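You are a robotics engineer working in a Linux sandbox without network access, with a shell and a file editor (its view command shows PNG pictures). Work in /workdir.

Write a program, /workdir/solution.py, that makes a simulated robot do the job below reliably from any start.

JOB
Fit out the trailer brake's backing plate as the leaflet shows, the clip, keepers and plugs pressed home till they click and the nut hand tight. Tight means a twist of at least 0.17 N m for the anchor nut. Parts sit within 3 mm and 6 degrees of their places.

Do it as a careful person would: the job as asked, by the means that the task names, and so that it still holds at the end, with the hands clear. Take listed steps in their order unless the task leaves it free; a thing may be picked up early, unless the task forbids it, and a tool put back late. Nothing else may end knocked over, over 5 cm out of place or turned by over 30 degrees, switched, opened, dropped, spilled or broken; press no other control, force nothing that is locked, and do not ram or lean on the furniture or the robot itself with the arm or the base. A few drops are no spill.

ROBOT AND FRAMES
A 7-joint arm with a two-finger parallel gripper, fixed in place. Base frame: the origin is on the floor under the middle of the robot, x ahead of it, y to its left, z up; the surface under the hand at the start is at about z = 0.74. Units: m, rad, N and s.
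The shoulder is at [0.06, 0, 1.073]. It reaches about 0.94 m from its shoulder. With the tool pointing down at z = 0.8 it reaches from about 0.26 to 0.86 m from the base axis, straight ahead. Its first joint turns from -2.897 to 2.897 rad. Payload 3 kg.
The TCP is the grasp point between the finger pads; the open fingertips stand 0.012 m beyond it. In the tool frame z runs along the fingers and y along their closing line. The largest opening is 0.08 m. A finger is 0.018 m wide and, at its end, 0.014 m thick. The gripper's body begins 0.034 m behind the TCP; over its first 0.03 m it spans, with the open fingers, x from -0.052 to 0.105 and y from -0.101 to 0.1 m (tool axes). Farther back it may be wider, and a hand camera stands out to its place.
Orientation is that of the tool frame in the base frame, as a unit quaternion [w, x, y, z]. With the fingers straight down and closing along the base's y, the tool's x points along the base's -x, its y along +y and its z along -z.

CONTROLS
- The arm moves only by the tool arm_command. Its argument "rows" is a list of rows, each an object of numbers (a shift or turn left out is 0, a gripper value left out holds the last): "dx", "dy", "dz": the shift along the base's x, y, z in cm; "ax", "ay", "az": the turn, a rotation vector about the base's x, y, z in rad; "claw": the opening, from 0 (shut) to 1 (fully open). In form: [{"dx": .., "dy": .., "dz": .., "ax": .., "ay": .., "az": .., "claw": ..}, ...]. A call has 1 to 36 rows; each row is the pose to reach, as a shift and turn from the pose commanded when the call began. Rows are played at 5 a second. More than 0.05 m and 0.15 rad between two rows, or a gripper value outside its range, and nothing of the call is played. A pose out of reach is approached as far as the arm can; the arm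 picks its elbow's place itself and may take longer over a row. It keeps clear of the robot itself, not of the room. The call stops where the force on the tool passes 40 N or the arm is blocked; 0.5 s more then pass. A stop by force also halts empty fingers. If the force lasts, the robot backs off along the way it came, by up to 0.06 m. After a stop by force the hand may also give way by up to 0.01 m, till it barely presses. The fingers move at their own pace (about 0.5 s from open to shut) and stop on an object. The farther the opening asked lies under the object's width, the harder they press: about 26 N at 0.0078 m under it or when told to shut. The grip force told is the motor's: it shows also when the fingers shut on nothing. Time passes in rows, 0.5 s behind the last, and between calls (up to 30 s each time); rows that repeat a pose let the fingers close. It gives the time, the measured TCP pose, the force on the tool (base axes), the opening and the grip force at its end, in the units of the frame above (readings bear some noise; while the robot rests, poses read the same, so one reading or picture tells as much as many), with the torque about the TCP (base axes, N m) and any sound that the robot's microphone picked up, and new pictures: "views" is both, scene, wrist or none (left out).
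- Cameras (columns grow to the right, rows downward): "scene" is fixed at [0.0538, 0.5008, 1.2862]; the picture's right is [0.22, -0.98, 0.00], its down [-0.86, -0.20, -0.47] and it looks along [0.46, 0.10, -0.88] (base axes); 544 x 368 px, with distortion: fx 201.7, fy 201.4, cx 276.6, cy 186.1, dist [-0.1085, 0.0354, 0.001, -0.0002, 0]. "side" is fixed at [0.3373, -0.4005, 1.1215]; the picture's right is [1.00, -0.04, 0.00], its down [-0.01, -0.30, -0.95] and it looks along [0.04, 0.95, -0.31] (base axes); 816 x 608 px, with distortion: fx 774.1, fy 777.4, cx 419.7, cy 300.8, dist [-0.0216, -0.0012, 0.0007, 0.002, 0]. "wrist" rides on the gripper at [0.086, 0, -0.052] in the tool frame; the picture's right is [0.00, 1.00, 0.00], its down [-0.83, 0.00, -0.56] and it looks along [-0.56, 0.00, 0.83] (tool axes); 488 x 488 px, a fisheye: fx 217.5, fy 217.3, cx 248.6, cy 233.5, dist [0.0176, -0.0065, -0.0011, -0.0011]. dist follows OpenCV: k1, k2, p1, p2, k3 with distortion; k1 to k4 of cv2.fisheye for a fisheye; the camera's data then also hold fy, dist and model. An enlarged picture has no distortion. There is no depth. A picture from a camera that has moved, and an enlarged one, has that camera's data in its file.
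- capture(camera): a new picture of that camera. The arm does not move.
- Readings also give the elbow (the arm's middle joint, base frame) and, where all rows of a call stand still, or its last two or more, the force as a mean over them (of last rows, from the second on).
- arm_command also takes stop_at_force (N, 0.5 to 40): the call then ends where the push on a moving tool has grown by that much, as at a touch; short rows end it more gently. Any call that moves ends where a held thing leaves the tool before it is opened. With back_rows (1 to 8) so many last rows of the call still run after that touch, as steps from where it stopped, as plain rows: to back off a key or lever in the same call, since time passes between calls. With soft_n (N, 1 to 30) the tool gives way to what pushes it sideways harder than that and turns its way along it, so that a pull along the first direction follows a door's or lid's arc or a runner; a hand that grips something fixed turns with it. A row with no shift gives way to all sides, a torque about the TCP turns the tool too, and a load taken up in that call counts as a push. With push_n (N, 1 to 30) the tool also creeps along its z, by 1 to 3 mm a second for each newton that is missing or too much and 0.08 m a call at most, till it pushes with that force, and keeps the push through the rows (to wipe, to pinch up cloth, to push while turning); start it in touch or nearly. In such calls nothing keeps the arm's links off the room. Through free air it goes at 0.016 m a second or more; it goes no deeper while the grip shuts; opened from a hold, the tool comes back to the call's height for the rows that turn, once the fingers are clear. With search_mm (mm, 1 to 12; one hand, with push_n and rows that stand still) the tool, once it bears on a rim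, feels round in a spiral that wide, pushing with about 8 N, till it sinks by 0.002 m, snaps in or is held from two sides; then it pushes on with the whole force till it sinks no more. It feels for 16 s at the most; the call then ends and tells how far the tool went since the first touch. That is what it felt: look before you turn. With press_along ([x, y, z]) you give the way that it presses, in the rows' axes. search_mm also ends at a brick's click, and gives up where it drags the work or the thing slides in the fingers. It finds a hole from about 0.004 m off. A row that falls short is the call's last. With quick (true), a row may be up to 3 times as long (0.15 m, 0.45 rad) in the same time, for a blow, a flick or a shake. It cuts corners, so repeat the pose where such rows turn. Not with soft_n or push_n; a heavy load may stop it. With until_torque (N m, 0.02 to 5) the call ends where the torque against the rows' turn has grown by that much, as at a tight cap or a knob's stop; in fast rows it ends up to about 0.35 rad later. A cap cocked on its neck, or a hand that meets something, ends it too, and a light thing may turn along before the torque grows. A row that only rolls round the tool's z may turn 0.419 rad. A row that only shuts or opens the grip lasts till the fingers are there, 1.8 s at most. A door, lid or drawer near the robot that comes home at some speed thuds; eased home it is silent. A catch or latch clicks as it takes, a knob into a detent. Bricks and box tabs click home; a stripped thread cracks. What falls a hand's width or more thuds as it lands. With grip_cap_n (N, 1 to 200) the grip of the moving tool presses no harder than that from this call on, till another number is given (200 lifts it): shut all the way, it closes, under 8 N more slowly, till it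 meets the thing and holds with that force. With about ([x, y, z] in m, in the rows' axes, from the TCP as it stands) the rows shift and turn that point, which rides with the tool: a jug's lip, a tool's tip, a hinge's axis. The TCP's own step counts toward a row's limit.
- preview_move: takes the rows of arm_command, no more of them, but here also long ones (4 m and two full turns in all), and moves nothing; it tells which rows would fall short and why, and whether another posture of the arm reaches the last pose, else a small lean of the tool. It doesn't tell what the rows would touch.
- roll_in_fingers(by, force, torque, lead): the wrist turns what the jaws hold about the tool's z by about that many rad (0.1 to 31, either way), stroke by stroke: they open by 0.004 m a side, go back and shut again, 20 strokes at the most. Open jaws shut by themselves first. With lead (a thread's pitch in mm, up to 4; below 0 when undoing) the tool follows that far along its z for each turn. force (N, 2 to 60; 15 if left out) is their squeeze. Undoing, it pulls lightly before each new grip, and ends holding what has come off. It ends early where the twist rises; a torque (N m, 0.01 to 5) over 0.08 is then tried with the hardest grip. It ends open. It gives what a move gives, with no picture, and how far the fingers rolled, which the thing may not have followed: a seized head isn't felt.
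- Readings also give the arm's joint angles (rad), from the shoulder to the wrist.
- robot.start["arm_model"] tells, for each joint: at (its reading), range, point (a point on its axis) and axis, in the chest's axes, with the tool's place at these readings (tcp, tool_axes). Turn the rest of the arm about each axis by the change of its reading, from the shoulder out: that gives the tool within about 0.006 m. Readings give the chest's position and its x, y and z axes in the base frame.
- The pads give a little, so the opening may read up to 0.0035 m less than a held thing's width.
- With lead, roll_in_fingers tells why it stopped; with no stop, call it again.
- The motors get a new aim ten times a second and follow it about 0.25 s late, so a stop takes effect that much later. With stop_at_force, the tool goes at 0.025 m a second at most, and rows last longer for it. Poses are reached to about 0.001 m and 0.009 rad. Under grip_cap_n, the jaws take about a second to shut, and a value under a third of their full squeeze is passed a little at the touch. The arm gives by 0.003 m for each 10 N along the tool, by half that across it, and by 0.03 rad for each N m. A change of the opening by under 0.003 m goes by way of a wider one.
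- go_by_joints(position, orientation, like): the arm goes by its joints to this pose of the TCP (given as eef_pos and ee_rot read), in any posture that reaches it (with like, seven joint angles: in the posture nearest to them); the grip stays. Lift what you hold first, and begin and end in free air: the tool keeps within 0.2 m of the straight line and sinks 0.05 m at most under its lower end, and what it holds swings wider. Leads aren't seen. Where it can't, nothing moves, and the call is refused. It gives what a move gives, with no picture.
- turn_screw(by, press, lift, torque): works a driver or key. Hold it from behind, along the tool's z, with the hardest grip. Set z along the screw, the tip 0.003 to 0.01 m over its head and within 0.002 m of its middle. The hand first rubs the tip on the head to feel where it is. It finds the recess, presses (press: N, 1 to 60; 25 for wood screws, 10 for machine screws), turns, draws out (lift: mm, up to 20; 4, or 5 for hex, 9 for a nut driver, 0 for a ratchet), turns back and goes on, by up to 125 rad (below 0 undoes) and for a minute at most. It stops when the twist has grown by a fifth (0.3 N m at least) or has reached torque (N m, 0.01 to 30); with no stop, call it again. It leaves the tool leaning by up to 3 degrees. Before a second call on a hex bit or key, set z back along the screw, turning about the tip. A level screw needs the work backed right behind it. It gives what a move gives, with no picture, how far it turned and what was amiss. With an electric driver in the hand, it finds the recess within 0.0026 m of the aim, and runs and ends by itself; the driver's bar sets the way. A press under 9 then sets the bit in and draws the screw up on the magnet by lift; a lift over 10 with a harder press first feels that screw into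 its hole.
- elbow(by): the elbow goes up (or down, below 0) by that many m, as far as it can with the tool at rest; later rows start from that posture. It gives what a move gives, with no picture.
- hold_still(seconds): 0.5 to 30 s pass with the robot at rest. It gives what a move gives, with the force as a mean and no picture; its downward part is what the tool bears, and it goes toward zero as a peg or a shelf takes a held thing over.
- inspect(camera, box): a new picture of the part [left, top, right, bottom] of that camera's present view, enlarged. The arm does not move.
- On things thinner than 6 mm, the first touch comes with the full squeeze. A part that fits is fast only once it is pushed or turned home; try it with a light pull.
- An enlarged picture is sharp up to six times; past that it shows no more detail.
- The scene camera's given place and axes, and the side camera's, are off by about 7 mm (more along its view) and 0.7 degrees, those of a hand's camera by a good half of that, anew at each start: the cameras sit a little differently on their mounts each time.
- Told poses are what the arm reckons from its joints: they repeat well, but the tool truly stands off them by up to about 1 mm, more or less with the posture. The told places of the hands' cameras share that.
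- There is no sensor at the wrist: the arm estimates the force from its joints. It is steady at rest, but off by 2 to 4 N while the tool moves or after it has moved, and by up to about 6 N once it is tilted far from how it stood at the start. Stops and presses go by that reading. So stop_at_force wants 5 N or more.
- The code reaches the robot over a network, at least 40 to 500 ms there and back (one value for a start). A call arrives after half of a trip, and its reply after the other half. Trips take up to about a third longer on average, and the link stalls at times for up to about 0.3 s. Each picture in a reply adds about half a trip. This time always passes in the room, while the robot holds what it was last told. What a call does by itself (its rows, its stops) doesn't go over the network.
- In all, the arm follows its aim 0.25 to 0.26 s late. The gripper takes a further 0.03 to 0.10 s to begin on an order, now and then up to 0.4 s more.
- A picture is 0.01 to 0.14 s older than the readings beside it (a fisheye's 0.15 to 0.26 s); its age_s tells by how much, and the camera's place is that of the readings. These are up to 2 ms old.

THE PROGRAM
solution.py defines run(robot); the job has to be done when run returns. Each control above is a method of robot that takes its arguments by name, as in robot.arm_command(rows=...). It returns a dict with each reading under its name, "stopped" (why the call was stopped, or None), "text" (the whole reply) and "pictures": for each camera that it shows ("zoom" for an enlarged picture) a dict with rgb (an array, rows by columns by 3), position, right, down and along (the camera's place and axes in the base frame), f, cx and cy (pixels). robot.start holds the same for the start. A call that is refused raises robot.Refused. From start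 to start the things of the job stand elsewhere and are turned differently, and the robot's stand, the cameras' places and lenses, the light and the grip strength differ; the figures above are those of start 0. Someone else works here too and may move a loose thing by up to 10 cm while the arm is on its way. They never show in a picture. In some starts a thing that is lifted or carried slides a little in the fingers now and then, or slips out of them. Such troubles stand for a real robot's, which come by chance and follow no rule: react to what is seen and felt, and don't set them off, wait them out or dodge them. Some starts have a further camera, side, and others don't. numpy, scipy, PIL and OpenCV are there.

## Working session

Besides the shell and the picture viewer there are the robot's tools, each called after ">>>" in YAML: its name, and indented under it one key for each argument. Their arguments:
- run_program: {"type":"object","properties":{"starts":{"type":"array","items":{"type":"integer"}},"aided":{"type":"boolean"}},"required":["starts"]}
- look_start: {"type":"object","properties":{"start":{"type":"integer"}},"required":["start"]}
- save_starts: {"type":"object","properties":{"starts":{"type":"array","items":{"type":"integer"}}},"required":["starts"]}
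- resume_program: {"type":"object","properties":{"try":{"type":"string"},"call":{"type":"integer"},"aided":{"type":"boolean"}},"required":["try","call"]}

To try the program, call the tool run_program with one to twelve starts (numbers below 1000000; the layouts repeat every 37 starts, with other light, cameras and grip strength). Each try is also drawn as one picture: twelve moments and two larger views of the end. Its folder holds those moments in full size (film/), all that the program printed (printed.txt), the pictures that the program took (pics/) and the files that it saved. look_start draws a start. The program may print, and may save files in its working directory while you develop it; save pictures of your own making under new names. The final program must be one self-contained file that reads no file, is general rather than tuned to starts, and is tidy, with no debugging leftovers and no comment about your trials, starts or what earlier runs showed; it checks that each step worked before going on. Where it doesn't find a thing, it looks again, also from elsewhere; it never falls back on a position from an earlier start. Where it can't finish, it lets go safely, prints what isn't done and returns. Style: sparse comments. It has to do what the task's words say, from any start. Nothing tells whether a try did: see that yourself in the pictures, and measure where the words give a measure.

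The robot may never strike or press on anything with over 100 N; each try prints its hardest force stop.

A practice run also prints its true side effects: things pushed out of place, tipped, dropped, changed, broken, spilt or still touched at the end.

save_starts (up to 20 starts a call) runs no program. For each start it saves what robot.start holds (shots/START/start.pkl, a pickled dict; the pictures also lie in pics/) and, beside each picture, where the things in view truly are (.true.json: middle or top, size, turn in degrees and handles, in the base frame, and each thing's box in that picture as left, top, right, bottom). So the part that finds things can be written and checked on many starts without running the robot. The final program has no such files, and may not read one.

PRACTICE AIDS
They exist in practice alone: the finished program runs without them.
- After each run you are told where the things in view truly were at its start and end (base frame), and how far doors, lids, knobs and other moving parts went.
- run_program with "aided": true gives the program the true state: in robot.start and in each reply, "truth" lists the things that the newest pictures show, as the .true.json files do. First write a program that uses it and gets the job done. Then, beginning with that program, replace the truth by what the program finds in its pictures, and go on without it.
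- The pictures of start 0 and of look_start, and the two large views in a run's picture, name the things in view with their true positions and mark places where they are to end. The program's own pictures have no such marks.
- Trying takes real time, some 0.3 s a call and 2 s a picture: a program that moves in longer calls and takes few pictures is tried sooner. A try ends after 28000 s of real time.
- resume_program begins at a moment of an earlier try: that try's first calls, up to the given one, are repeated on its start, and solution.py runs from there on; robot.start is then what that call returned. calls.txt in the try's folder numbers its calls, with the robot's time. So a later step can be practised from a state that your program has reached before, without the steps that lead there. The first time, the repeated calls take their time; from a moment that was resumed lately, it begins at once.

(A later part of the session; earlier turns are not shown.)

```bash
cd /workdir && cat src/f_job.py
```

```text
# ---------------------------------------------------------------- the job

class Step:
    """A part's place on the plate or the lever, and the heights above it (mm) at which it meets its pins."""

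    def __init__(self, name, at, height, entries, fastening=None):
        self.kind, self.fastening, self.on_lever = KINDS[name], fastening, at == POST
        self.place = pose(np.r_[at, height] * MM, rot(np.pi / 2 * Y) if name == "adjuster" else None)
        self.entries = np.array(entries) * MM


STEPS = ([Step("lever", (0, 0), 0, (24.1, 14)), Step("green spring", POST, 14.1, (43,)),
          Step("magnet", POST, 30.2, (30.8,)), Step("clip", POST, 47.8, (10,), "press"),
          Step("brown shoe", (0, 0), 0, (39.7, 11.7)), Step("grey shoe", (0, 0), 0, (39.7, 11.7))]
         + [Step("plug", at, 10.25, (7.1,), "press") for at in SOCKETS] + [Step("adjuster", CRADLE, 18, (13.4, 6.7))]
         + [Step("seat", at, 24.6, (36.3,)) for at in HOLD_PINS]
         + [Step("red spring", at, 38.8, (30.2,)) for at in HOLD_PINS]
         + [Step("keeper", at, 55.6, (8,), "press") for at in HOLD_PINS]
         + [Step("washer", STUD, 23.8, (19.6,)), Step("nut", STUD, 31.2, (16.6,), "screw")])

STANDOFF = 0.045
TOUCH = 7
NUT_LEAD, NUT_TORQUE = 1.3, 0.32


class Stuck(Exception):
    """The job can't go on."""


class Job:
    def __init__(self, robot):
        self.robot, self.arm = robot, Arm(robot)
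        self.bench = self.planner = None
        self.held = self.hold = self.width = self.sighted = None
        self.lever = np.eye(4)
        self.surveys, self.mislaid = 0, False

    # ------------------------------------------------------------ getting about

    def outline(self):
        """Points on the hand and on what it holds."""
        if self.held is None:
            return hand_points(FULLY_OPEN, 0.04, 0)[0]
        return np.vstack([hand_points(self.width + 8 * MM, self.width)[0], apply(self.hold, self.held.kind.sparse)])

    def lowest(self, T, points):
        """How high above the plate's face the lowest of the points is."""
        return T[2, 3] + (points @ T[2, :3]).min() - self.bench.plate[2, 3]

    def high_way(self, T, points, obstacles):
        """Waypoints that lead to T over the top of everything."""
        arm = self.arm
        for level in np.arange(0.075, 0.34, 0.025):
            corners = [arm.within_reach(shifted(P, (level - self.lowest(P, points)) * Z))
                       if self.lowest(P, points) < level else P for P in (arm.aim, T)]
            way = arm.route(corners, 0.025, 0.15)
            way = way[next(k for k, P in enumerate(way) if P is corners[0]):]
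            if all(self.lowest(P, points) > 0.06 and obstacles.depth(P, points, 3) < -0.005 for P in way):
                break
        return [P for P in corners if P is not arm.aim and P is not T]

    def low_way(self, T, points, obstacles):
        """Waypoints that lead to T close over what lies between, as a small part that falls far rolls far."""
        arm = self.arm
        at, turn = arm.between(arm.aim, T, arm.roll)
        marks = np.arange(3 * int(max(norm(T[:2, 3] - arm.aim[:2, 3]) / 0.027, turn / 0.13)) + 4)
        way = [at(t) for t in marks / marks[-1]]
        least = np.array([P[2, 3] + np.clip(obstacles.depth(P, points, 3) + 0.006, 0.018 - self.lowest(P, points), 0.3)
                          for P in way])
        least[[0, -1]] = np.maximum(least[[0, -1]], [arm.aim[2, 3], T[2, 3]])
        heights = (least - 0.009 * np.maximum(abs(marks[:, None] - marks) - 3, 0)).max(1)
        way = [arm.within_reach(shifted(P, (z - P[2, 3]) * Z), 0.004) for P, z in zip(way[::3], heights[::3])]
        log("level", np.array([self.lowest(P, points) for P in way]) / MM)  # dev
        return way[:1] + way + way[-1:]

    def travel(self, T, claw=None):
        """Goes to T without touching anything. True if the arm got there."""
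        arm = self.arm
        if self.held is None:
            arm.raise_elbow()
        way = self.low_way if self.held and self.held.kind.round else self.high_way
        if arm.go(*way(T, self.outline(), Obstacles(self.bench, self.held)), T, rest=1, claw=claw):
            return True
        log("travel failed", arm.stopped)  # dev
        if "left the tool" not in str(arm.stopped):
            self.planner.failed.append(T)
        return False

    def slide(self, T, zones=(0,), force=TOUCH):
        """Goes straight to T till something is touched, slowly at these distances from T."""
        start = self.arm.aim
        way = difference(start, T)
        left, poses = norm(way[:3]), []
        while left > 0:
            left = max(0, left - (1 * MM if any(-3 * MM < left - zone < 4.5 * MM for zone in zones) else 3.5 * MM))
            poses.append(nudged(T, way * left / norm(way[:3])))
        return self.arm.play(poses, touching=True, stop_at_force=force)

    def back_out(self, distance=STANDOFF):
        self.arm.go(*(shifted(self.arm.aim, d * way_out(self.arm.aim)) for d in (min(0.01, distance / 2), distance)),
                    step=0.012, rest=1)

    # ------------------------------------------------------------ looking

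    def find_plate(self):
        arm = self.arm
        for toward, out in ((0.65, 0.5), (0.3, 0.55), (1.0, 0.55), (0.65, 0.62), (-0.2, 0.5), (1.5, 0.5)):
            arm.go(pose(arm.shoulder * [1, 1, 0] + out * heading(toward) + 1.08 * Z,
                        attitude(toward, 0.3 * heading(toward + np.pi / 2))), rest=1)
            found = blue_centre(arm.picture(), PLATE_LEVEL - 3 * MM)
            if found is None:
                continue
            plate = pose(np.r_[found[0][:2], PLATE_LEVEL], rot((found[1] - np.pi / 2) * Z))
            views = []
            for yaw, tilt, distance, slant in ((-1.5, 0, 0.27, 0.35), (-0.6, 0.3, 0.25, 0.1), (0.4, 0, 0.26, 0.45),
                                               (1.4, -0.25, 0.3, 0.55), (2.2, 0.2, 0.26, 0.15), (3.1, 0, 0.27, 0.35)):
                T = viewpoint(plate[:3, 3], distance, slant, bearing(plate[:3, 3] - arm.shoulder) + yaw, tilt)
                arm.go(arm.within_reach(T), rest=1)
                views.append(arm.picture(apply(plate, [0.135 * heading(a) for a in np.arange(8) * np.pi / 4])))
            stages = ([(PLATE_CENTRE, r) for r in (30, 16, 8, 4)] + [(PLATE_ROUGHLY, r) for r in (8, 5, 3)]
                      + [(PLATE, r) for r in (5, 4, 3, 2, 2)])
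            # With the plate in the middle of each picture, the camera's roll can't be told from the plate's turn.
            plate, mount_error = fit_plate_and_mount(views, plate, np.eye(4), stages, 0.0003)
            if np.mean([support(view, PLATE, plate)[0] for view in views]) > 0.5:
                arm.mount_error, arm.white = mount_error, plate_grey(views, plate)
                return plate, views
        raise Stuck("the backing plate was not found")

    def sweep(self, plate, along, across):
        """Pictures of the whole bench from a row of places."""
        arm, views = self.arm, []
        for u in along + np.linspace(-0.37, 0.43, 5):
            options = [viewpoint(apply(plate, [u, across, TABLE]), 0.35, slant, bearing(-plate[:3, 0]), tilt)
                       for slant, tilt in ((0.1, 0.25), (0.2, 0.1), (0.3, 0), (0.45, -0.15), (0, 0.4), (-0.2, 0.5))]
            T = arm.first_in_reach(options)
            if self.bench:
                self.travel(T, FULLY_OPEN)
            else:
                arm.go(T, rest=1)
            views.append(arm.picture())
            for vs in ((-0.25, 0.04), (0.0, 0.29)):
                views.append(arm.picture(apply(plate, [(u + du, v, TABLE) for du in (-0.12, 0.12) for v in vs])))
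        return views

    def get_bearings(self):
        plate, close = self.find_plate()
        views = self.sweep(plate, 0, 0)
        stages = [(PLATE, r) for r in (12, 8, 8, 5, 5, 4, 3, 2, 2)]
        plate, mount_error = fit_plate_and_mount(close + views[3:12], plate, self.arm.mount_error, stages, 0.007)
        for view in views:
            view.cam = view.told @ mount_error
        self.arm.mount_error = mount_error
        self.bench = Bench(plate)
        self.planner = Planner(self.arm, self.bench)
        self.bench.leaflet = find_leaflet(self.bench, views)
        self.bench.chart()
        take_stock(self.bench, views)
        log("plate", plate[:3, 3] / MM, difference(self.arm.mount_error, np.eye(4)) / MM, self.bench.leaflet is not None)  # dev
        log_stock(self.bench)  # dev

    def plate_moved(self, wide):
        wide.blockers = [(p.kind.shape, p.T) for p in self.bench.parts if p.fitted or p is self.held]
        return self.bench.follow_plate(wide)

    def search_plate(self, kind):
        """Looks for a part that has fallen among the fitted ones."""
        arm, bench, views = self.arm, self.bench, []
        rim = apply(bench.plate, [PLATE_RADIUS * heading(a) + 0.02 * Z for a in np.arange(8) * np.pi / 4])
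        for turn in (-2.1, 0, 2.1):
            over = apply(bench.plate, 0.045 * heading(turn + self.surveys))
            options = [viewpoint(over, 0.27, 0, bearing(over - arm.shoulder) + yaw, tilt)
                       for tilt in (0.3, 0.2, 0.45) for yaw in (0, 3.1, 1.5, -1.5)]
            if self.travel(arm.first_in_reach(options), FULLY_OPEN):
                if not views:
                    self.plate_moved(arm.picture())
                views.append(arm.picture(rim))
        keep("plate", views, self, kind.name)  # dev
        found = []
        for part in find_on_plate(bench, views, kind):
            log("on plate", bench.local(part.centre) / MM, tilt_of(part.T), part.quality)  # dev
            bench.parts.append(part)
            if self.examine(part):
                bench.parts.remove(part)
                found.append(part)
                if part.quality > 0.6:
                    break
        bench.parts += sorted(found, key=lambda part: -part.quality)[:1]

    def survey(self, kind):
        """Takes stock anew, and searches the plate as well if a part of this kind is missing."""
        self.surveys, self.mislaid = self.surveys + 1, False
        along, across = ((0.07, 0.04), (0, 0), (-0.07, -0.08))[self.surveys % 3]
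        views = self.sweep(self.bench.frame, along, across)
        keep("survey", views, self)  # dev
        take_stock(self.bench, views)
        for part in [p for p in self.bench.parts if p.kind is kind and not p.confirmed and p.quality < 0.65]:
            self.examine(part)
        if self.bench.missing(kind):
            self.search_plate(kind)
        log_stock(self.bench)  # dev

    def viewpoints(self, part):
        """Two tool poses from which a part shows well, from different sides."""
        arm, kind, centre = self.arm, part.kind, part.centre
        obstacles, hand = Obstacles(self.bench), self.outline()
        others = Obstacles(self.bench, part)
        marks = apply(part.T, kind.sparse[::12]) + 3 * MM * Z
        usual = 0.55 - 2 * kind.radius
        options = []
        for yaw, slant, tilt, farther in itertools.product(np.radians(np.arange(0, 360, 20)), (0, 0.25, -0.3, -0.6),
                                                           (0, -0.25, -0.5, 0.25, 0.5), (1, 1.35)):
            distance = farther * (0.17 + 0.8 * kind.radius)
            T = viewpoint(centre, distance, usual + slant, yaw, tilt)
            if -0.1 < usual + slant + tilt < 0.85 - kind.radius / distance and arm.reaches(T, 0.012):
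                eye = arm.camera(T)[:3, 3]
                sight = self.bench.local(marks[:, None] + np.linspace(0.02, 0.6, 40)[:, None] * (eye - marks)[:, None])
                blocked = (others.heights[cells(sight)] > sight[..., 2]).any(1).mean()
                sway, roll = arm.posture(T)[2:]
                options.append((2 * blocked + 0.5 * abs(tilt) + abs(slant) + farther + 0.2 * abs(sway), roll,
                                unit(eye - centre), T))
        chosen, roll, first = [], arm.roll, None
        for _ in range(2):
            options.sort(key=lambda o: o[0] + 0.07 * abs(o[1] - roll) + (
                0 if first is None else 3 * max(0, 1.3 * usual - angle_between(o[2], first))))
            for _, roll, first, T in options:
                if obstacles.depth(T, hand, 3) < -0.008:
                    chosen.append(T)
                    break
        return chosen

    def picture_of(self, part, margin):
        view = self.arm.picture(apply(part.T, part.kind.sparse), margin)
        view.blockers = self.bench.blockers(part.centre, part)
        return view

    def examine(self, part):
        """Looks closely at a part and corrects its kind and pose. Gives the pictures, or None if it isn't there."""
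        views = [self.picture_of(part, part.play + 0.008) for T in self.viewpoints(part) if self.travel(T, FULLY_OPEN)]
        self.bench.parts.remove(part)
        names = next(names for names in RIVALS if part.kind.name in names)
        kinds = [part.kind] + [KINDS[name] for name in names if name != part.kind.name and KINDS[name].count > sum(
            p.kind.name == name and (p.fitted or p.confirmed) for p in self.bench.parts)
            and not self.bench.on_plate(part.centre, 0.01)]
        if not views:
            return None
        results = [recognise(self.bench, views, kind, part.centre, part.play, fine=True) for kind in kinds]
        found = max(results, key=lambda found: found.quality + 0.02 * (found.kind is part.kind))
        keep("examine", views, self, part.kind.name, part.T, found.kind.name, found.T)  # dev
        log("examine", part.kind.name, [(r.kind.name, round(r.quality, 2)) for r in results], "moved",  # dev
            (found.centre - part.centre) / MM, "tilt", tilt_of(found.T), "gap", self.bench.gap(found.kind, found.T) / MM)  # dev
        if found.quality < self.bench.convincing(found):
            return None
        part.kind, part.T, part.quality, part.play = found.kind, found.T, found.quality, found.play
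        part.confirmed = True
        self.bench.parts.append(part)
        return views

    def find(self, kind):
        """A loose part of this kind and close pictures of it."""
        bench = self.bench
        if abs(self.arm.twist) > 1.7:
            toward = bearing(bench.plate[:3, 3] - self.arm.shoulder)
            if self.travel(pose(self.arm.shoulder + 0.52 * heading(toward) - 0.06 * Z, attitude(toward + 0.8))):
                self.arm.untwist()
                log("untwisted", self.arm.twist)  # dev
        for look in range(4):
            if look or self.mislaid:
                self.survey(kind)
            loose = sorted((p for p in bench.parts if p.kind is kind and not p.fitted), key=lambda p: (
                norm(p.centre - self.arm.shoulder) + 0.2 * p.tries - 0.5 * bench.on_plate(p.centre)))
            for part in loose:
                views = self.examine(part)
                if not views:
                    break
                if part.kind is kind:
                    return part, views
        raise Stuck(f"no {kind.name} was found")
< truncated lines 280-351 >
..., self.held = self.held, None
        part.T = self.arm.at @ self.hold
        self.arm.grip(max(opening, self.arm.opening + 6.3 * MM * (self.arm.squeeze > 5)))
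        self.back_out()
        return part

    def leave(self, opening):
        """Lets the held part go on the table."""
        part = self.let_go(opening)
        rest = at_rest(part.kind, part.T)
        part.T, part.confirmed = shifted(rest, -self.bench.gap(part.kind, rest) * Z), False

    def draw(self, reach, T, lift):
        """Draws the grasped part along to T, so low that it can't fall."""
        arm, level = self.arm, self.arm.at[2, 3]
        arm.go(shifted(arm.aim, lift * Z), step=0.004)
        arm.aim = arm.at
        arrived = self.slide(shifted(T, (level + lift - T[2, 3]) * Z), (), 15)
        self.slide(shifted(arm.aim, ((T[2, 3] if arrived else level) - arm.aim[2, 3]) * Z), force=10)
        log("drawn", lift / MM, difference(arm.at, T) / MM, arm.stopped, arm.opening / MM)  # dev
        if self.still_held():
            self.hold = inv(reach.before)
            self.leave(reach.opening)

    def shove(self, part):
        """Moves a part that can't be grasped to a freer place, with the shut fingers."""
        arm, plan = self.arm, self.planner.shoving(part)
        log("nudge", plan and (plan[1], self.bench.plate[:3, :3].T @ plan[2] / MM, tilt_of(plan[0] @ FLIPPED)))  # dev
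        if plan is None:
            return
        T, pressing, shift = plan
        self.planner.failed.append(T)
        if self.travel(shifted(T, 0.025 * Z), 0):
            arm.home_in(shifted(T, 0.02 * Z))
            self.slide(shifted(T, -2.5 * MM * pressing * Z), (2.5 * MM * pressing,), 9)
            log("nudge down", difference(arm.at, T) / MM, arm.stopped)  # dev
            if arm.at[2, 3] < T[2, 3] + (4 if pressing else 2.5) * MM:
                self.slide(shifted(arm.aim, shift + 3 * MM * unit(shift)), (), 15)
                log("nudge along", difference(arm.at, T) / MM, arm.stopped)  # dev
                gone = max(0, unit(shift) @ (arm.at[:3, 3] - T[:3, 3]) - 3 * MM) * (0.5 if pressing else 0.8)
                part.T, part.confirmed, part.play = shifted(part.T, gone * unit(shift)), False, 0.016
                part.T = shifted(part.T, -max(0, self.bench.gap(part.kind, part.T)) * Z)
            self.back_out()

    def set_down(self):
        """Sets the held part down on a free spot, as near upright as the grasp allows."""
        arm, part, planner = self.arm, self.held, self.planner
        obstacles = Obstacles(self.bench, part)
        for allowed in (4 * MM, 8 * MM, 15 * MM, 30 * MM):
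            spots = planner.free_spots(obstacles, part.kind, part.centre)
            _, T, opening = planner.laying(obstacles, spots, part.kind, inv(self.hold), self.width)
            if T is None and spots:
                T, opening = pose(spots[0], attitude(bearing(spots[0] - arm.shoulder))), self.width + 8 * MM
                T = shifted(T, (obstacles.depth(T, self.outline()) + 0.5 * MM) * Z)
            if T is None:
                break
            log("set down", self.bench.local(T[:3, 3]) / MM, "tool", tilt_of(T @ FLIPPED), "part", tilt_of(T @ self.hold))  # dev
            arrived = self.travel(shifted(T, 0.025 * Z))
            if not self.still_held():
                return
            if arrived:
                arm.aim = arm.at
                self.slide(shifted(T, -0.7 * MM * Z), (1.5 * MM,))
                log("  down", difference(arm.at, T) / MM, arm.stopped)  # dev
                if arm.at[2, 3] < T[2, 3] + allowed:
                    self.leave(opening)
                    return
            planner.failed.append(T)
        raise Stuck(f"the {part.kind.name} could not be set down")

    # ------------------------------------------------------------ fitting

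    def goal(self, step, plate=None):
        plate = self.bench.plate if plate is None else plate
        return plate @ (self.lever if step.on_lever else np.eye(4)) @ step.place

    def sight_goal(self, step, views):
        """The step's place as these pictures show it."""
        lever = KINDS["lever"]
        fitted = [p for p in self.bench.parts if p.fitted or p is self.held]
        for view in views:
            view.blockers = [(p.kind.shape, p.T) for p in fitted]
        plate = self.bench.plate
        sigma = [1 * MM] * 3 + [0.002, 0.002, 0.003]
        plate = refine(views[:1], PLATE, plate, (4, 3, 2), sigma)
        plate = refine(views, PLATE, plate, (6, 4, 3), sigma, self.bench.plate)
        if step.on_lever:
            for view in views:
                view.blockers = [(p.kind.shape, p.T) for p in fitted if p.kind is not lever] + [(PLATE_FITTINGS, plate)]
            sigma = [0.5 * MM, 0.5 * MM, 0.02 * MM, 0.0002, 0.0002, 0.008]
            self.lever = inv(plate) @ refine(views, lever.shape, plate @ self.lever, (8, 5, 3, 3), sigma)
        keep("sight", views, self, plate)  # dev
        log("sight", difference(plate, self.bench.plate) / MM,  # dev
            *(["post", apply(self.lever, np.r_[POST, 0] * MM) / MM] if step.on_lever else []))  # dev
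        return self.goal(step, plate)

    def plan_placing(self, step):
        """The tool's pose for letting go in the step's place, the opening, and how far the part then drops."""
        part, goal = self.held, self.goal(step)
        obstacles = self.planner.around_goal(part, goal)
        for early in (0, 1 * MM, 2.5 * MM):
            above = shifted(goal, early * Z)
            _, T, opening = self.planner.placing(obstacles, part.kind, above, inv(self.hold), self.width)
            if T is not None:
                return shifted(T, -early * Z), opening, early
        return None

    def lower(self, step, T, early):
        """Slides the held part down over its pins. True if it got far enough for what follows."""
        arm, entry = self.arm, step.entries[0]
        enough = {"press": entry - 1.5 * MM, "screw": entry - 2.5 * MM, None: early + 2.5 * MM}[step.fastening]
        before = np.inf
        for force in (TOUCH, 11, 11, 11):
            arm.aim = arm.at
            self.slide(shifted(T, (early or -1 * MM) * Z), np.r_[step.entries + 1 * MM - early, 1 * MM], force)
            short = arm.at[2, 3] - T[2, 3]
            log("inserted", difference(arm.at, T) / MM, arm.stopped, arm.force)  # dev
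            if short < enough or short > before - 1.5 * MM or not self.still_held():
                break
            before = short
        return short < enough

    def feel_for_hole(self, T):
        """Rubs the held part round on its pin till it sinks. Gives T, shifted to where it did."""
        arm = self.arm
        arm.play([arm.aim] * 2, touching=True, push_n=8, search_mm=4, press_along=[0, 0, -1])
        arm.aim = arm.at
        log("felt", difference(arm.at, T) / MM, arm.stopped, arm.force)  # dev
        return shifted(T, (arm.at[:3, 3] - T[:3, 3]) * [1, 1, 0])

    def press_home(self, T):
        """Pushes the held part down till it clicks."""
        arm = self.arm
        for depth, force in ((6 * MM, 24), (10 * MM, 34)):
            if not arm.clicked:
                self.slide(shifted(T, -depth * Z), np.arange(4) * 0.005, force)
                log("pressed", force, difference(arm.at, T) / MM, arm.stopped, arm.force, arm.clicked)  # dev
                arm.go(arm.at)
        return arm.clicked

    def insert(self, step):
        """Brings the held part into its place. Gives the tool's pose for that place and the opening, or None."""
        arm, entry = self.arm, step.entries[0]
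        for attempt in range(4):
            plan = self.plan_placing(step)
            if plan is None:
                return None
            T, opening, early = plan
            hover = shifted(T, (entry + 7 * MM) * Z)
            if attempt and norm(difference(hover, arm.aim)) < 0.1:
                arrived = arm.go(hover, step=0.01, rest=1)
            else:
                arrived = self.travel(hover)
            before = self.hold
            close = self.look_in_hand([self.goal(step)[:3, 3] + entry * Z] * step.kind.round)
            if close is None:
                return None
            if not arrived:
                self.planner.failed.append(T)
            if not arrived or norm(difference(self.hold, before) * [1, 1, 1, 0.03, 0.03, 0.03]) > 3 * MM:
                continue
            wide = arm.picture()
            wide.hand = close.hand
            if self.plate_moved(wide):
                continue
            self.sighted = self.sight_goal(step, [wide, close])
            T = matched(step.kind, self.sighted, T @ self.hold) @ inv(self.hold)
            arm.home_in(shifted(T, (entry + 3 * MM) * Z))
            log("aligned", difference(arm.at, shifted(T, (entry + 3 * MM) * Z)) / MM, "early", early)  # dev
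            if not self.still_held():
                return None
            arm.clicked = False
            down = self.lower(step, T, early)
            if not down and attempt and self.still_held():
                T = self.feel_for_hole(T)
                down = self.lower(step, T, early)
            if down and (step.fastening != "press" or self.press_home(T)):
                return (T, opening) if self.still_held() else None
            if not self.still_held():
                return None
            self.slide(shifted(arm.at, (T[2, 3] + entry + 7 * MM - arm.at[2, 3]) * Z), (), 14)
            if down and arm.stopped and arm.at[2, 3] < T[2, 3] + 1.5 * MM:
                return T, opening
        return None

    def screw_down(self, T):
        """Turns the nut down till it is tight; one that is tight from the start isn't felt, and is eased off first."""
        arm = self.arm
        for by, force in ((15, 15), (15, 15), (25, 15), (-2, 40), (25, 25), (-2, 40), (25, 25)):
            lead = NUT_LEAD if by > 0 else -NUT_LEAD
            arm.read(self.robot.roll_in_fingers(by=by, force=force, lead=lead, torque=NUT_TORQUE))
            arm.aim, arm.claw = arm.at, arm.opening
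            log("rolled", by, difference(arm.at, T) / MM, arm.stopped)  # dev
            if by > 0 and "torque asked" in str(arm.stopped):
                return True
            high = arm.at[2, 3] - T[2, 3]
            if high < -4 * MM:
                break
            arm.go(pose(T[:3, 3] + min(high, 4 * MM) * Z, swing(arm.at[:3, 2], T[:3, 2]) @ arm.at[:3, :3]), step=0.002)
        return False

    def seen_at(self, part, goal):
        """Whether a picture from here shows the part at the goal."""
        kind = part.kind
        part.T = matched(kind, goal, part.T)
        view = self.picture_of(part, 0.012)
        judge, sharp = Judge(self.bench, view, kind, part.centre, 0), 0.4 * kind.scale
        fits = [polish([view], kind, part.T @ spun(spin), [1 * MM] * 3 + [0.01, 0.01, 0.01 + 0.1 * kind.round], sharp)
                for spin in ((0, 0.26, 0.52, 0.78) if kind.name == "nut" else (0,))]
        fit = max(fits, key=judge.rate)
        edges = support(view.facing(part.centre, 1.3 * kind.radius, sharp), kind.shape, fit)[0]
        keep("check", [view], self, kind.name, part.T, fit)  # dev
        log("check", round(judge.rate(fit), 2), round(edges, 2), difference(fit, part.T) / MM)  # dev
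        return judge.rate(fit) + edges > 0.6 and sits_at(kind, goal, fit)

    def found_in_place(self, part, step):
        """Whether the part shows in the step's place from some side."""
        part.T = matched(part.kind, self.goal(step), part.T)
        for T in self.viewpoints(part):
            if self.travel(T, FULLY_OPEN):
                wide = self.arm.picture()
                self.plate_moved(wide)
                if self.seen_at(part, self.sight_goal(step, [wide])):
                    return True
        return False

    def attempt(self, step, part, views):
        """Takes a part, and fits it or sets it down more handily. True once it is fitted."""
        if step.fastening is None and sits_at(step.kind, self.goal(step), part.T):
            return True
        tucked_under = (part.kind.round and part.tries < 5 and self.bench.on_plate(part.centre, 0.02)
                        and self.bench.gap(part.kind, part.T) < -6 * MM)
        reach = None if tucked_under else self.planner.direct(part, self.goal(step))
        direct = reach is not None
        reach = None if tucked_under else reach or self.planner.indirect(part)
        drawable = reach and not (direct or part.kind.round or self.bench.on_plate(part.centre, 0.05))
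        way = drawable and self.planner.drawing(part, reach)
        if reach is None or not self.take(part, views, reach):
            log("no take", reach is not None)  # dev
            part.tries += 1
            if reach is None and part.tries == 1:
                self.mislaid = True
            elif reach is None:
                self.shove(part)
            return False
        if way:
            self.draw(reach, *way)
            return False
        seated = self.insert(step) if self.lift() and direct else None
        if seated is None:
            if self.still_held():
                self.set_down()
            elif step.fastening is None and norm((self.arm.at @ self.hold - self.goal(step))[:2, 3]) < 0.012:
                if self.found_in_place(part, step):
                    self.bench.parts.append(part)
                    self.mislaid = False
                    return True
            return False
        T, opening = seated
        tight = step.fastening != "screw" or self.screw_down(T)
        self.let_go(opening)
        if not tight:
            raise Stuck("the nut did not come tight")
        if step.fastening == "press" or self.seen_at(part, self.sighted) or self.found_in_place(part, step):
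            return True
        if step.fastening == "screw":
            raise Stuck("the nut is tight, but was not seen on its seat")
        return False

    def fit(self, step):
        for _ in range(16):
            part, views = self.find(step.kind)
            if self.attempt(step, part, views):
                part.T, part.fitted = matched(step.kind, self.goal(step), part.T), True
                self.bench.chart()
                return
        raise Stuck(f"the {step.kind.name} could not be fitted")

    def withdraw(self):
        """Sets down what is held and takes the hand clear."""
        arm = self.arm
        if self.still_held():
            self.set_down()
        if self.bench:
            over = apply(self.bench.plate, [0, -0.16, 0.26])
            self.travel(pose(over, attitude(yaw_and_lean(arm.aim[:3, :3])[0])), FULLY_OPEN)


def run(robot):
    job, left = Job(robot), list(STEPS)
    try:
        job.get_bearings()
        while left:
            job.fit(left[0])
            left.pop(0)
    except Exception as trouble:
        print(f"Stopped: {trouble}. Not done: {', '.join(step.kind.name for step in left)}.")
    try:
        job.withdraw()
    except Exception as trouble:
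        print(f"The hand is not clear: {trouble}.")
```

```bash
cd /workdir && sed -n 278,354p src/f_job.py
```

```text
                    return part, views
        raise Stuck(f"no {kind.name} was found")

    # ------------------------------------------------------------ taking up and setting down

    def take(self, part, views, reach):
        """Grasps a part. True if it is between the fingers."""
        arm, kind = self.arm, part.kind
        T = part.T @ reach.before
        if not self.travel(shifted(T, STANDOFF * way_out(T)), reach.opening):
            self.planner.failed.append(T)
            return False
        view = self.picture_of(part, 0.008)
        fit = polish([view], kind, part.T, [0.002] * 3 + [0.0005] * 3, 0.4 * kind.scale)
        quality = Judge(self.bench, view, kind, part.centre, 0).rate(fit)
        astray = norm(np.cross(fit[:3, 3] - part.T[:3, 3], unit(part.centre - view.cam[:3, 3])))
        keep("pregrasp", [view], self, kind.name, part.T, fit)  # dev
        log("pregrasp", round(quality, 2), "shift", (fit[:3, 3] - part.T[:3, 3]) / MM, "astray", astray / MM,  # dev
            "tool tilt", tilt_of(T @ FLIPPED), "hold", inv(reach.after)[:3, 3] / MM, "open", reach.opening / MM)  # dev
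        if quality > 0.7 * CONVINCING and astray < 2 * MM:
            part.T = polish(views + [view, view], kind, part.T, [0.001] * 3 + [0.0005] * 3, 0.4 * kind.scale)
        elif not part.doubted:
            part.doubted = True  # Moved, or only hidden from here: the next close look tells.
            return False
        part.doubted = False
        T = part.T @ reach.before
        arm.go(shifted(T, 0.028 * way_out(T)), step=0.01)
        arm.aim = arm.at
        self.slide(T)
        miss = difference(arm.at, T)
        if norm(miss[:3]) < 2.5 * MM:
            if arm.stopped:
                arm.go(shifted(arm.at, 0.6 * MM * way_out(T)))
            arm.grip(0)
            log("gripped", miss / MM, arm.opening / MM, reach.width / MM, arm.force)  # dev
            if reach.width - 4.5 * MM < arm.opening < reach.span + 2.5 * MM:
                self.held, self.width, self.hold = part, reach.width, inv(reach.after)
                return True
            arm.grip(reach.opening)
        log("take failed", miss / MM, arm.stopped)  # dev
        self.planner.failed.append(T)
        self.back_out()
        return False

    def lift(self):
        rises = (2, 6, 11, 18, 26, 33, 36, 36) if self.held.kind.round else (2, 6, 11, 18, 28, 40, 52, 60, 62, 62)
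        self.arm.play([shifted(self.arm.aim, rise * MM * Z) for rise in rises])
        return self.look_in_hand() is not None

    def still_held(self):
        arm = self.arm
        if self.held and (arm.squeeze < 5 or "left the tool" in str(arm.stopped)):
            arm.wait(1.0)
        if self.held and arm.opening < max(self.width - 12 * MM, 1.5 * MM):
            log("lost", self.held.kind.name, self.bench.local(arm.at[:3, 3]) / MM)  # dev
            self.bench.parts.remove(self.held)
            self.held, self.mislaid = None, True
        return self.held is not None

    def look_in_hand(self, also=()):
        """Measures how the part sits in the fingers. Gives the picture, or None if the part is gone."""
        if not self.still_held():
            return None
        arm, part, kind = self.arm, self.held, self.held.kind
        view = arm.picture(np.vstack([apply(arm.at @ self.hold, kind.sparse), *also]), 0.009)
        view.hand = hand_shape(self.width + 1.5 * MM), view.tool
        part.T = find_in_hand(self.bench, view, kind, self.hold)
        keep("in hand", [view], self, kind.name, view.tool @ self.hold, part.T)  # dev
        log("in hand", 1.0, difference(inv(view.tool) @ part.T, self.hold) / MM, arm.opening / MM)  # dev
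        self.hold = inv(view.tool) @ part.T
        return view

    def let_go(self, opening):
        part, self.held = self.held, None
        part.T = self.arm.at @ self.hold
        self.arm.grip(max(opening, self.arm.opening + 6.3 * MM * (self.arm.squeeze > 5)))
        self.back_out()
```

```bash
cd /workdir && cat src/c_arm.py
```

```text
# ---------------------------------------------------------------- the arm

UPPER_ARM, FOREARM, FOREARM_KINK, WRIST_OFFSET, HAND_LENGTH = 0.3266, 0.3928, 0.211, 0.088, 0.207
STRAIGHT_DOWN = np.diag([-1.0, 1.0, -1.0])


def attitude(yaw, lean=(0, 0, 0)):
    """Fingers down with the camera looking toward yaw, then turned by the rotation vector lean."""
    return rot(lean) @ rot(yaw * Z) @ STRAIGHT_DOWN


def viewpoint(at, distance, slant, yaw, tilt):
    """The tool pose whose camera sees a point from that far and that slant, looking toward yaw."""
    R = attitude(yaw) @ rot(tilt * Y)
    return pose(at + distance * (np.cos(slant) * Z - np.sin(slant) * heading(yaw)) - R @ CAMERA_MOUNT[:3, 3], R)


def yaw_and_lean(R):
    upright = swing(-Z, R[:, 2])
    return bearing(-(upright.T @ R)[:, 0]), rotvec(upright)


def short_steps(A, B):
    """Poses that lead from A to B within the limits of a row."""
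    d = difference(B, A)
    n = int(max(norm(d[:3]) / 0.048, norm(d[3:]) / 0.147)) + 1
    return [nudged(A, d * k / n) for k in range(1, n)] + [B]


class Arm:
    """Moves the tool to absolute poses, in the frame of the wrist camera's told places."""

    def __init__(self, robot):
        self.robot = robot
        start = robot.start
        model = start["arm_model"]
        self.shoulder = np.array(start["chest position"]) + model["point"][1]
        self.roll_range = model["range"][6]
        self.offsets = []
        self.mount_error, self.white = np.eye(4), np.full(3, 128.0)
        self.claw = FULLY_OPEN
        self.clicked = False
        self.read(start)
        self.aim = self.at

    def read(self, reply):
        w, x, y, z = reply["ee_rot"]
        self.told = pose(reply["eef_pos"], Rotation.from_quat([x, y, z, w]).as_matrix())
        self.at = nudged(self.told, np.mean(self.offsets[-12:], 0)) if self.offsets else self.told
        self.force = np.array(reply["force"], float)  # dev
        self.opening, self.squeeze = reply["opening"], reply["grip_force"]
        self.twist, self.roll = reply["joint angles"][2], reply["joint angles"][6]
        self.stopped = reply["stopped"]
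        self.clicked |= any(line.startswith("heard") and ("snap" in line or "click" in line)
                            for line in reply["text"].splitlines())

    def posture(self, T):
        """Spare reach (m) of the elbow-up posture for a tool pose, and its wrist's bend, sway and roll (rad)."""
        axis = T[:3, 2]
        hub = T[:3, 3] - HAND_LENGTH * axis - self.shoulder
        out = outward = unit(np.cross(axis, np.cross(Z, hub)))
        across = np.cross(axis, outward)
        for _ in range(5):
            wrist = hub - WRIST_OFFSET * out
            span = norm(wrist)
            inner = np.arccos(np.clip((span ** 2 + FOREARM ** 2 - UPPER_ARM ** 2) / (2 * span * FOREARM), -1, 1))
            pitch = np.arcsin(wrist[2] / span) - inner - FOREARM_KINK
            forearm = np.cos(pitch) * unit(wrist * [1, 1, 0]) + np.sin(pitch) * Z
            bend = np.arctan2(forearm @ outward, forearm @ axis)
            sway = np.arctan2(forearm @ across, max(forearm @ outward, 0) + 0.1)
            out = rot(sway * axis) @ outward
        middle = np.mean(self.roll_range)
        roll = middle + wrap(np.arctan2(np.cross(out, -T[:3, 0]) @ axis, -out @ T[:3, 0]) - middle)
        return UPPER_ARM + FOREARM - span, bend, sway, roll

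    def reaches(self, T, spare=0.004, slack=0.15):
        left, bend, sway, roll = self.posture(T)
        slack += 0.3 * abs(sway)
        return (spare < left < 0.46 and bend > -0.3 and abs(sway) < (1.5 if bend > 0.2 else 0.9)
                and self.roll_range[0] + slack < roll < self.roll_range[1] - slack)

    def within_reach(self, T, spare=0.015):
        return shifted(T, unit((T[:3, 3] - self.shoulder) * [1, 1, 0]) * min(0, self.posture(T)[0] - spare))

    def first_in_reach(self, poses):
        return next((T for T in poses if self.reaches(T, 0.01)), self.within_reach(poses[0]))

    def roll_from(self, T, roll):
        """The tool's yaw counted from the arm's plane, unwrapped like the given roll."""
        return roll + wrap(bearing(T[:3, 3] - self.shoulder) - yaw_and_lean(T[:3, :3])[0] - roll)

    def between(self, A, B, roll_a):
        """A function of 0..1 that leads from pose A to B without winding the wrist past its stops."""
        a, b = self.roll_from(A, roll_a), self.roll_from(B, self.posture(B)[3])
        if norm(rotvec(B[:3, :3] @ A[:3, :3].T)) < 0.2:
            b = a + wrap(b - a)
        lean_a, lean_b = yaw_and_lean(A[:3, :3])[1], yaw_and_lean(B[:3, :3])[1]
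        yaw_a, yaw_b = bearing(A[:3, 3] - self.shoulder) - a, bearing(B[:3, 3] - self.shoulder) - b

        out_a, out_b = ((T[:3, 3] - self.shoulder) * [1, 1, 0] for T in (A, B))
        far = norm(out_b - out_a) > 0.1

        def at(t):
            T = pose(A[:3, 3] + t * (B[:3, 3] - A[:3, 3]),
                     attitude(yaw_a + t * (yaw_b - yaw_a), lean_a + t * (lean_b - lean_a)))
            out = out_a + t * (out_b - out_a)
            if far:
                T = shifted(T, unit(out) * max(0, min(0.4, norm(out_a), norm(out_b)) - norm(out)))
            if far or turn > 0.2:
                T = self.within_reach(T, 0.02 * min(1, 5 * t, 5 - 5 * t))
            return T if t < 1 else B
        turn = abs(yaw_b - yaw_a) + norm(lean_b - lean_a)
        return at, turn

    def route(self, waypoints, step=0.04, turn=0.135):
        poses, A, roll = [], self.aim, self.roll
        for B in waypoints:
            at, angle = self.between(A, B, roll)
            n = max(1, int(np.ceil(max(norm(B[:3, 3] - A[:3, 3]) / step, angle / turn))))
            marks = np.arange(1, n + 1) / n if n < 3 else np.r_[(np.arange(n) + 0.5) / n, 1]
            poses += [at(t) for t in marks] + [B] * (n > 2)
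            A, roll = B, self.posture(B)[3]
        return poses

    def play(self, poses, claw=None, touching=False, **options):
        """Runs through the poses, one a row. True if nothing stopped the arm."""
        if claw is not None:
            self.claw = float(np.clip(claw, 0, FULLY_OPEN))
        poses = [T for A, B in zip([self.aim] + poses, poses) for T in short_steps(A, B)]
        while poses:
            chunk = []
            for T in poses[:36]:
                d = difference(T, self.aim)
                if chunk and norm(d[3:]) > 2.9:
                    break
                chunk.append(dict(zip(("dx", "dy", "dz", "ax", "ay", "az"), (d * [100, 100, 100, 1, 1, 1]).tolist()),
                                  claw=self.claw / FULLY_OPEN))
            last, poses = poses[len(chunk) - 1], poses[len(chunk):]
            self.read(self.robot.arm_command(rows=chunk, **options))
            astray = not touching and norm(self.at[:3, 3] - last[:3, 3]) > 0.012
            self.aim = self.at if self.stopped or astray else last
            if self.stopped or astray:
                return False
        return True

    def go(self, *waypoints, step=0.04, turn=0.135, rest=0, **options):
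        return self.play(self.route(waypoints, step, turn) + [waypoints[-1]] * rest, **options)

    def home_in(self, T):
        """Goes the last bit to T, correcting by the readings."""
        for _ in range(3):
            self.aim = self.at
            there = norm(difference(T, self.at) * [1, 1, 0.5, 0.04, 0.04, 0.04]) < 0.3 * MM
            if there or not self.go(T, step=0.006, rest=1):
                break

    def grip(self, width):
        for _ in range(2):
            if self.play([self.aim] * 2, claw=width, touching=True):
                break

    def wait(self, seconds=0.5):
        self.read(self.robot.hold_still(seconds=seconds))

    def raise_elbow(self):
        if abs(self.twist) > 0.55:
            self.read(self.robot.elbow(by=0.25))

    def untwist(self):
        """Turns the upper arm back by half a turn, here in free air, if it has swung over."""
        x, y, z, w = Rotation.from_matrix(self.told[:3, :3]).as_quat().tolist()
        like = [bearing(self.at[:3, 3] - self.shoulder), 0, 0, 2.1, 0, 1.0, self.posture(self.at)[3]]
        try:
            self.read(self.robot.go_by_joints(position=self.told[:3, 3].tolist(), orientation=[w, x, y, z],
                                              like=[float(angle) for angle in like]))
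        except self.robot.Refused as trouble:
            print(f"The arm keeps its posture: {trouble}")
        self.aim = self.at

    def camera(self, T=None):
        return (self.at if T is None else T) @ CAMERA_MOUNT @ self.mount_error

    def picture(self, points=None, margin=0.0):
        """A wrist picture: the whole view, or enlarged round the given points."""
        if points is None:
            view = View(self.robot.capture(camera="wrist")["pictures"]["wrist"])
        else:
            lens = View(self.robot.start["pictures"]["wrist"])
            local = apply(inv(self.camera()), np.reshape(points, (-1, 3)))
            px = lens.pixels(local)
            pad = max(lens.focal[0] * margin / norm(local).mean(), 4)
            middle = np.clip((px.min(0) + px.max(0)) / 2, 60, lens.size - 60)
            half = np.clip(np.ptp(px, axis=0) / 2 + pad, 36, 170)
            box = np.r_[np.maximum(middle - half, 20), np.minimum(middle + half, lens.size - 20)]
            view = View(self.robot.inspect(camera="wrist", box=box.tolist())["pictures"]["zoom"])
        self.aim = self.at = view.tool = view.told @ inv(CAMERA_MOUNT)
        self.offsets.append(difference(self.at, self.told))
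        view.cam = view.told @ self.mount_error
        view.hand, view.white = (hand_shape(self.opening), view.tool), self.white
        return view
```

```bash
cd /workdir && python3 summ.py '022*' 200 | sed -n 120,260p; ls runs/022_start62; tail -12 runs/022_start62/calls.log | cut -c1-600
```

```text
1  83 139 travel failed stopped in row 20: the held thing left the tool
1  84 141 lost green spring [-77.8 -75.0 44.1]
1  104 157 stock 17 grey
4  177 290 drawn 14.30 [-0.5 0.5 10.0 -14.4 -4.9 -4.7] stopped in row 6: the force on the tool changed by as much as was asked
4  190 315 in hand 1.00 [-2.9 0.8 0.7 -1.7 -1.4 -30.0] 7.70
5  213 362 drawn 12.15 [0.4 0.5 0.7 -1.2 1.4 0.6] None 7.90
9  321 540 inserted [0.2 0.2 1.6 -4.8 -0.2 0.8] None [-0.1 0.5 5.8]
12  408 689 travel failed stopped in row 11: the held thing left the tool
12  409 691 lost red spring [176.7 -7.2 37.8]
12  429 707 stock 17 wash
14  491 816 no take False
14  511 834 stock 17 keep
16  587 961 inserted [0.1 0.2 8.9 -2.9 1.3 1.7] stopped in row 10: the force on the tool changed by as much as was asked
16  588 1012 rolled 15 [0.2 -0.2 5.9 26.8 27.4 -2456.6] None
16  590 1064 rolled 15 [-0.3 0.3 1.2 -26.8 -9.6 1376.3] None
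16  592 1125 rolled 25 [0.2 -0.1 -0.0 7.6 11.8 -1630.9] the twist at the wrist rose to the torque asked for
##### runs/022_start67
16  406 824 rolled 15 [0.0 0.0 6.0 49.4 14.2 -2442.9] None
16  408 874 rolled 15 [0.2 0.2 1.4 -25.9 6.1 1403.2] None
16  410 946 rolled 25 [-0.7 -0.1 -0.9 2.6 -3.9 -308.2] the twist at the wrist rose to the torque asked for
##### runs/022_start68
3  99 204 no take False
3  119 232 stock 17 clip
3  123 254 no take False
3  123 254 nudge (True, array([ -0.02080552, -59.99999625, 0.00406894]), 17.2)
3  128 274 nudge down [0.3 0.4 0.1 -0.3 -3.5 0.9] None
3  129 279 nudge along [-44.0 -44.6 0.0 -0.3 -3.5 0.9] None
3  134 291 examine clip [('clip', (0.12)), ('plug', (0.12)), ('seat', (0.12)), ('nut', (0.13))] moved [-17.5 -14.4 0.8] tilt 13.80 gap -1.16
3  154 315 stock 17 grey
8  313 684 inserted [-0.3 0.8 2.0 2.0 1.9 5.0] None [-1.6 0.6 1.1]
16  478 1075 rolled 15 [-0.1 0.1 5.3 14.0 -11.3 -2444.7] None
16  480 1136 rolled 15 [-0.1 0.1 0.8 6.7 -9.1 -1736.0] None
16  482 1200 rolled 25 [-0.2 -0.4 -1.1 -0.4 -1.5 1860.6] the twist at the wrist rose to the torque asked for
16  485 1204 check 0.18 0.54 [-0.2 -0.3 0.3 -0.0 0.2 -17.5]
##### runs/022_start69
5  152 294 travel failed stopped in row 7: the held thing left the tool
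5  153 296 lost grey shoe [273.9 50.2 111.0]
5  173 317 stock 17 grey
5  184 344 lost grey shoe [454.2 112.0 77.3]
5  204 367 stock 17 grey
8  289 536 inserted [-0.8 0.3 2.4 3.4 -1.7 5.4] None [0.7 -1.3 -0.1]
16  468 878 in hand 1.00 [0.0 0.0 2.6 -0.2 -0.8 0.3] 21.40
16  473 887 inserted [-0.2 0.2 8.8 -5.7 -2.8 -3.2] stopped in row 10: the force on the tool changed by as much as was asked
16  474 936 rolled 15 [-0.2 -0.5 4.3 -4.8 -13.1 -2447.2] None
16  476 987 rolled 15 [-0.1 0.1 0.9 -9.5 11.1 1404.5] None
16  478 1051 rolled 25 [-0.4 -0.8 0.0 10.4 3.7 -2567.3] the twist at the wrist rose to the torque asked for
##### runs/022_start70
4  136 224 inserted [-0.1 -0.1 39.2 -1.6 0.9 0.5] stopped in row 8: the force on the tool changed by as much as was asked
4  137 225 inserted [0.1 0.3 38.2 -6.0 1.7 -2.0] stopped in row 6: the force on the tool changed by as much as was asked
6  175 291 pregrasp 0.05 shift [0.1 -0.2 0.0] astray 0.25 tool tilt 0.00 hold [0.0 0.0 11.5] open 29.90
6  175 291 no take True
7  201 332 examine plug [('plug', (0.07)), ('seat', (0.07)), ('nut', (0.07))] moved [-4.2 7.9 1.3] tilt 90.00 gap -0.00
7  225 359 stock 17 wash
9  301 487 inserted [0.6 0.2 1.6 0.5 -1.5 -4.4] None [-0.8 0.6 0.7]
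14  397 652 lost keeper [95.1 164.2 33.7]
14  417 668 stock 17 wash
16  523 867 inserted [-0.0 0.2 9.0 2.5 -0.8 4.7] stopped in row 9: the force on the tool changed by as much as was asked
16  524 925 rolled 15 [0.1 0.6 7.5 1.2 -8.3 699.2] None
16  526 976 rolled 15 [0.6 0.4 2.6 -0.7 -6.6 -1751.4] None
16  528 1048 rolled 25 [-0.3 1.4 0.8 4.7 5.2 -1934.3] None
16  530 1060 rolled -2 [-0.0 0.1 0.9 4.7 4.4 59.3] None
16  532 1074 rolled 25 [0.2 0.3 0.5 -1.7 0.9 -1403.9] the twist at the wrist rose to the torque asked for
16  535 1077 check 0.21 0.63 [1.1 0.0 0.8 -0.4 -0.4 -1.8]
##### runs/022_start71
8  289 594 check 0.53 0.91 [0.6 -1.7 -0.3 0.2 0.2 -0.9]
16  471 948 inserted [0.2 0.1 8.9 -0.6 -5.8 -4.9] stopped in row 9: the force on the tool changed by as much as was asked
16  472 998 rolled 15 [-0.1 -0.2 6.2 -6.1 -0.3 -2438.7] None
16  474 1057 rolled 15 [-0.0 0.0 0.1 -10.7 0.7 -1740.3] None
16  476 1121 rolled 25 [-0.0 0.1 0.6 -8.9 -7.1 -2433.0] None
16  478 1140 rolled -2 [-0.1 -0.2 1.2 0.7 -1.7 -408.1] None
16  480 1156 rolled 25 [-0.0 -0.1 0.9 -11.6 -13.9 -2416.0] the twist at the wrist rose to the torque asked for
##### runs/022_start72
3  141 248 travel failed stopped in row 12: the held thing left the tool
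3  142 250 lost clip [-70.5 -136.1 34.3]
3  167 283 stock 17 grey
4  243 444 in hand 1.00 [-2.9 0.5 0.9 1.1 -3.1 -29.8] 7.80
16  592 1043 inserted [-0.3 0.4 8.3 -4.7 -2.7 -2.8] stopped in row 9: the force on the tool changed by as much as was asked
16  593 1092 rolled 15 [-1.0 0.3 5.5 15.9 -16.9 -2444.5] None
16  595 1151 rolled 15 [-0.4 0.7 0.9 20.4 -12.1 -1753.5] None
16  597 1195 rolled 25 [-0.8 0.2 0.6 19.0 -10.6 -2614.6] the twist at the wrist rose to the torque asked for
16  600 1198 check 0.21 0.62 [0.4 0.2 0.3 -0.4 -0.8 169.1]
calls.log
calls.txt
film
film.png
keep
log.txt
pics
printed.txt
solution.py
start.pkl
state
506 1079.40 arm_command {'rows': 2} [464.3 415.2 804.5] [1.3 -1.2 0.7] 0.0348 0.0 [0.88, 0.53, -0.08, 2.1, 0.06, 0.52, 1.03] ['cmd', '[0.0 -0.2 -2.9]', 'err', '[-0.3 0.1 0.1]']
507 1137.70 roll_in_fingers {'by': 15, 'force': 15, 'lead': 1.3, 'torque': 0.32} [464.5 415.1 802.9] [0.6 -1.3 1.2] 0.0348 0.1 [0.72, 0.53, 0.07, 2.09, -0.11, 0.53, 0.45] ['mean force: [0.31, -1.1, 1.5]', 'fingers rolled: 14.992', 'strokes: 6']
508 1138.80 arm_command {'rows': 1} [464.5 414.8 802.8] [-0.3 -2.0 1.1] 0.0348 0.0 [0.72, 0.53, 0.08, 2.1, -0.1, 0.52, 0.44] ['cmd', '[0.1 0.0 0.0]', 'err', '[-0.1 -0.3 -0.1]']
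509 1202.70 roll_in_fingers {'by': 25, 'force': 15, 'lead': 1.3, 'torque': 0.32} [464.7 413.2 802.0] [-0.8 -1.7 0.7] 0.0348 0.1 [1.09, 0.55, -0.28, 2.09, 0.27, 0.54, 2.08] ['mean force: [-1.38, -1.42, 0.7]', 'fingers rolled: 17.628', 'strokes: 7']
510 1203.80 arm_command {'rows': 1} [465.0 415.2 802.4] [-0.4 -1.2 1.0] 0.0348 0.0 [1.12, 0.56, -0.3, 2.08, 0.3, 0.55, 2.07] ['cmd', '[-0.1 1.9 0.0]', 'err', '[0.4 0.1 0.4]']
511 1214.60 roll_in_fingers {'by': -2, 'force': 40, 'lead': -1.3, 'torque': 0.32} [464.2 414.9 802.4] [-0.8 -1.4 1.3] 0.0374 0.1 [0.71, 0.53, 0.09, 2.1, -0.1, 0.51, 0.34] ['mean force: [-0.67, -1.2, 1.38]', 'fingers rolled: -2.007', 'strokes: 2']
512 1215.70 arm_command {'rows': 1} [464.2 414.9 802.4] [-0.9 -1.5 1.6] 0.0374 0.0 [0.71, 0.53, 0.09, 2.1, -0.1, 0.51, 0.34] ['cmd', '[0.4 0.2 0.0]', 'err', '[-0.4 -0.2 0.0]']
513 1229.30 roll_in_fingers {'by': 25, 'force': 25, 'lead': 1.3, 'torque': 0.32} [464.4 415.7 802.3] [-1.5 -0.7 0.2] 0.0345 0.1 [1.07, 0.55, -0.26, 2.09, 0.26, 0.53, 1.95] ['mean force: [-1.56, -1.08, -0.03]', 'fingers rolled: 1.449', 'strokes: 3', 'stopped: the twist at the wrist rose to the torque asked for']
514 1230.60 arm_command {'rows': 2} [464.4 415.7 802.3] [-1.5 -0.5 0.0] 0.0345 0.1 [1.07, 0.55, -0.26, 2.09, 0.26, 0.53, 1.95] ['cmd', '[0.0 0.0 0.0]', 'err', '[0.0 0.0 0.0]']
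515 1232.90 arm_command {'rows': 7} [464.5 414.9 847.2] [-0.6 -0.7 -1.1] 0.0345 0.1 [1.15, 0.46, -0.35, 2.1, 0.26, 0.62, 1.95] ['cmd', '[-0.0 -0.0 45.0]', 'err', '[0.1 -0.8 -0.1]']
516 1232.90 inspect {'camera': 'wrist'}
517 1237.30 arm_command {'rows': 12} [321.5 272.9 981.5] [-0.1 -0.3 0.5] 0.08 0.1 [2.86, 0.8, -2.04, 2.67, 0.81, 1.08, 1.52] ['cmd', '[-185.4 -185.6 174.0]', 'err', '[42.4 43.6 -39.7]', "out of reach, approached as far as the arm can: row 8 (row 8: the arm would meet the robot's body; short by 0.013 m and 0.0 rad)"]
```

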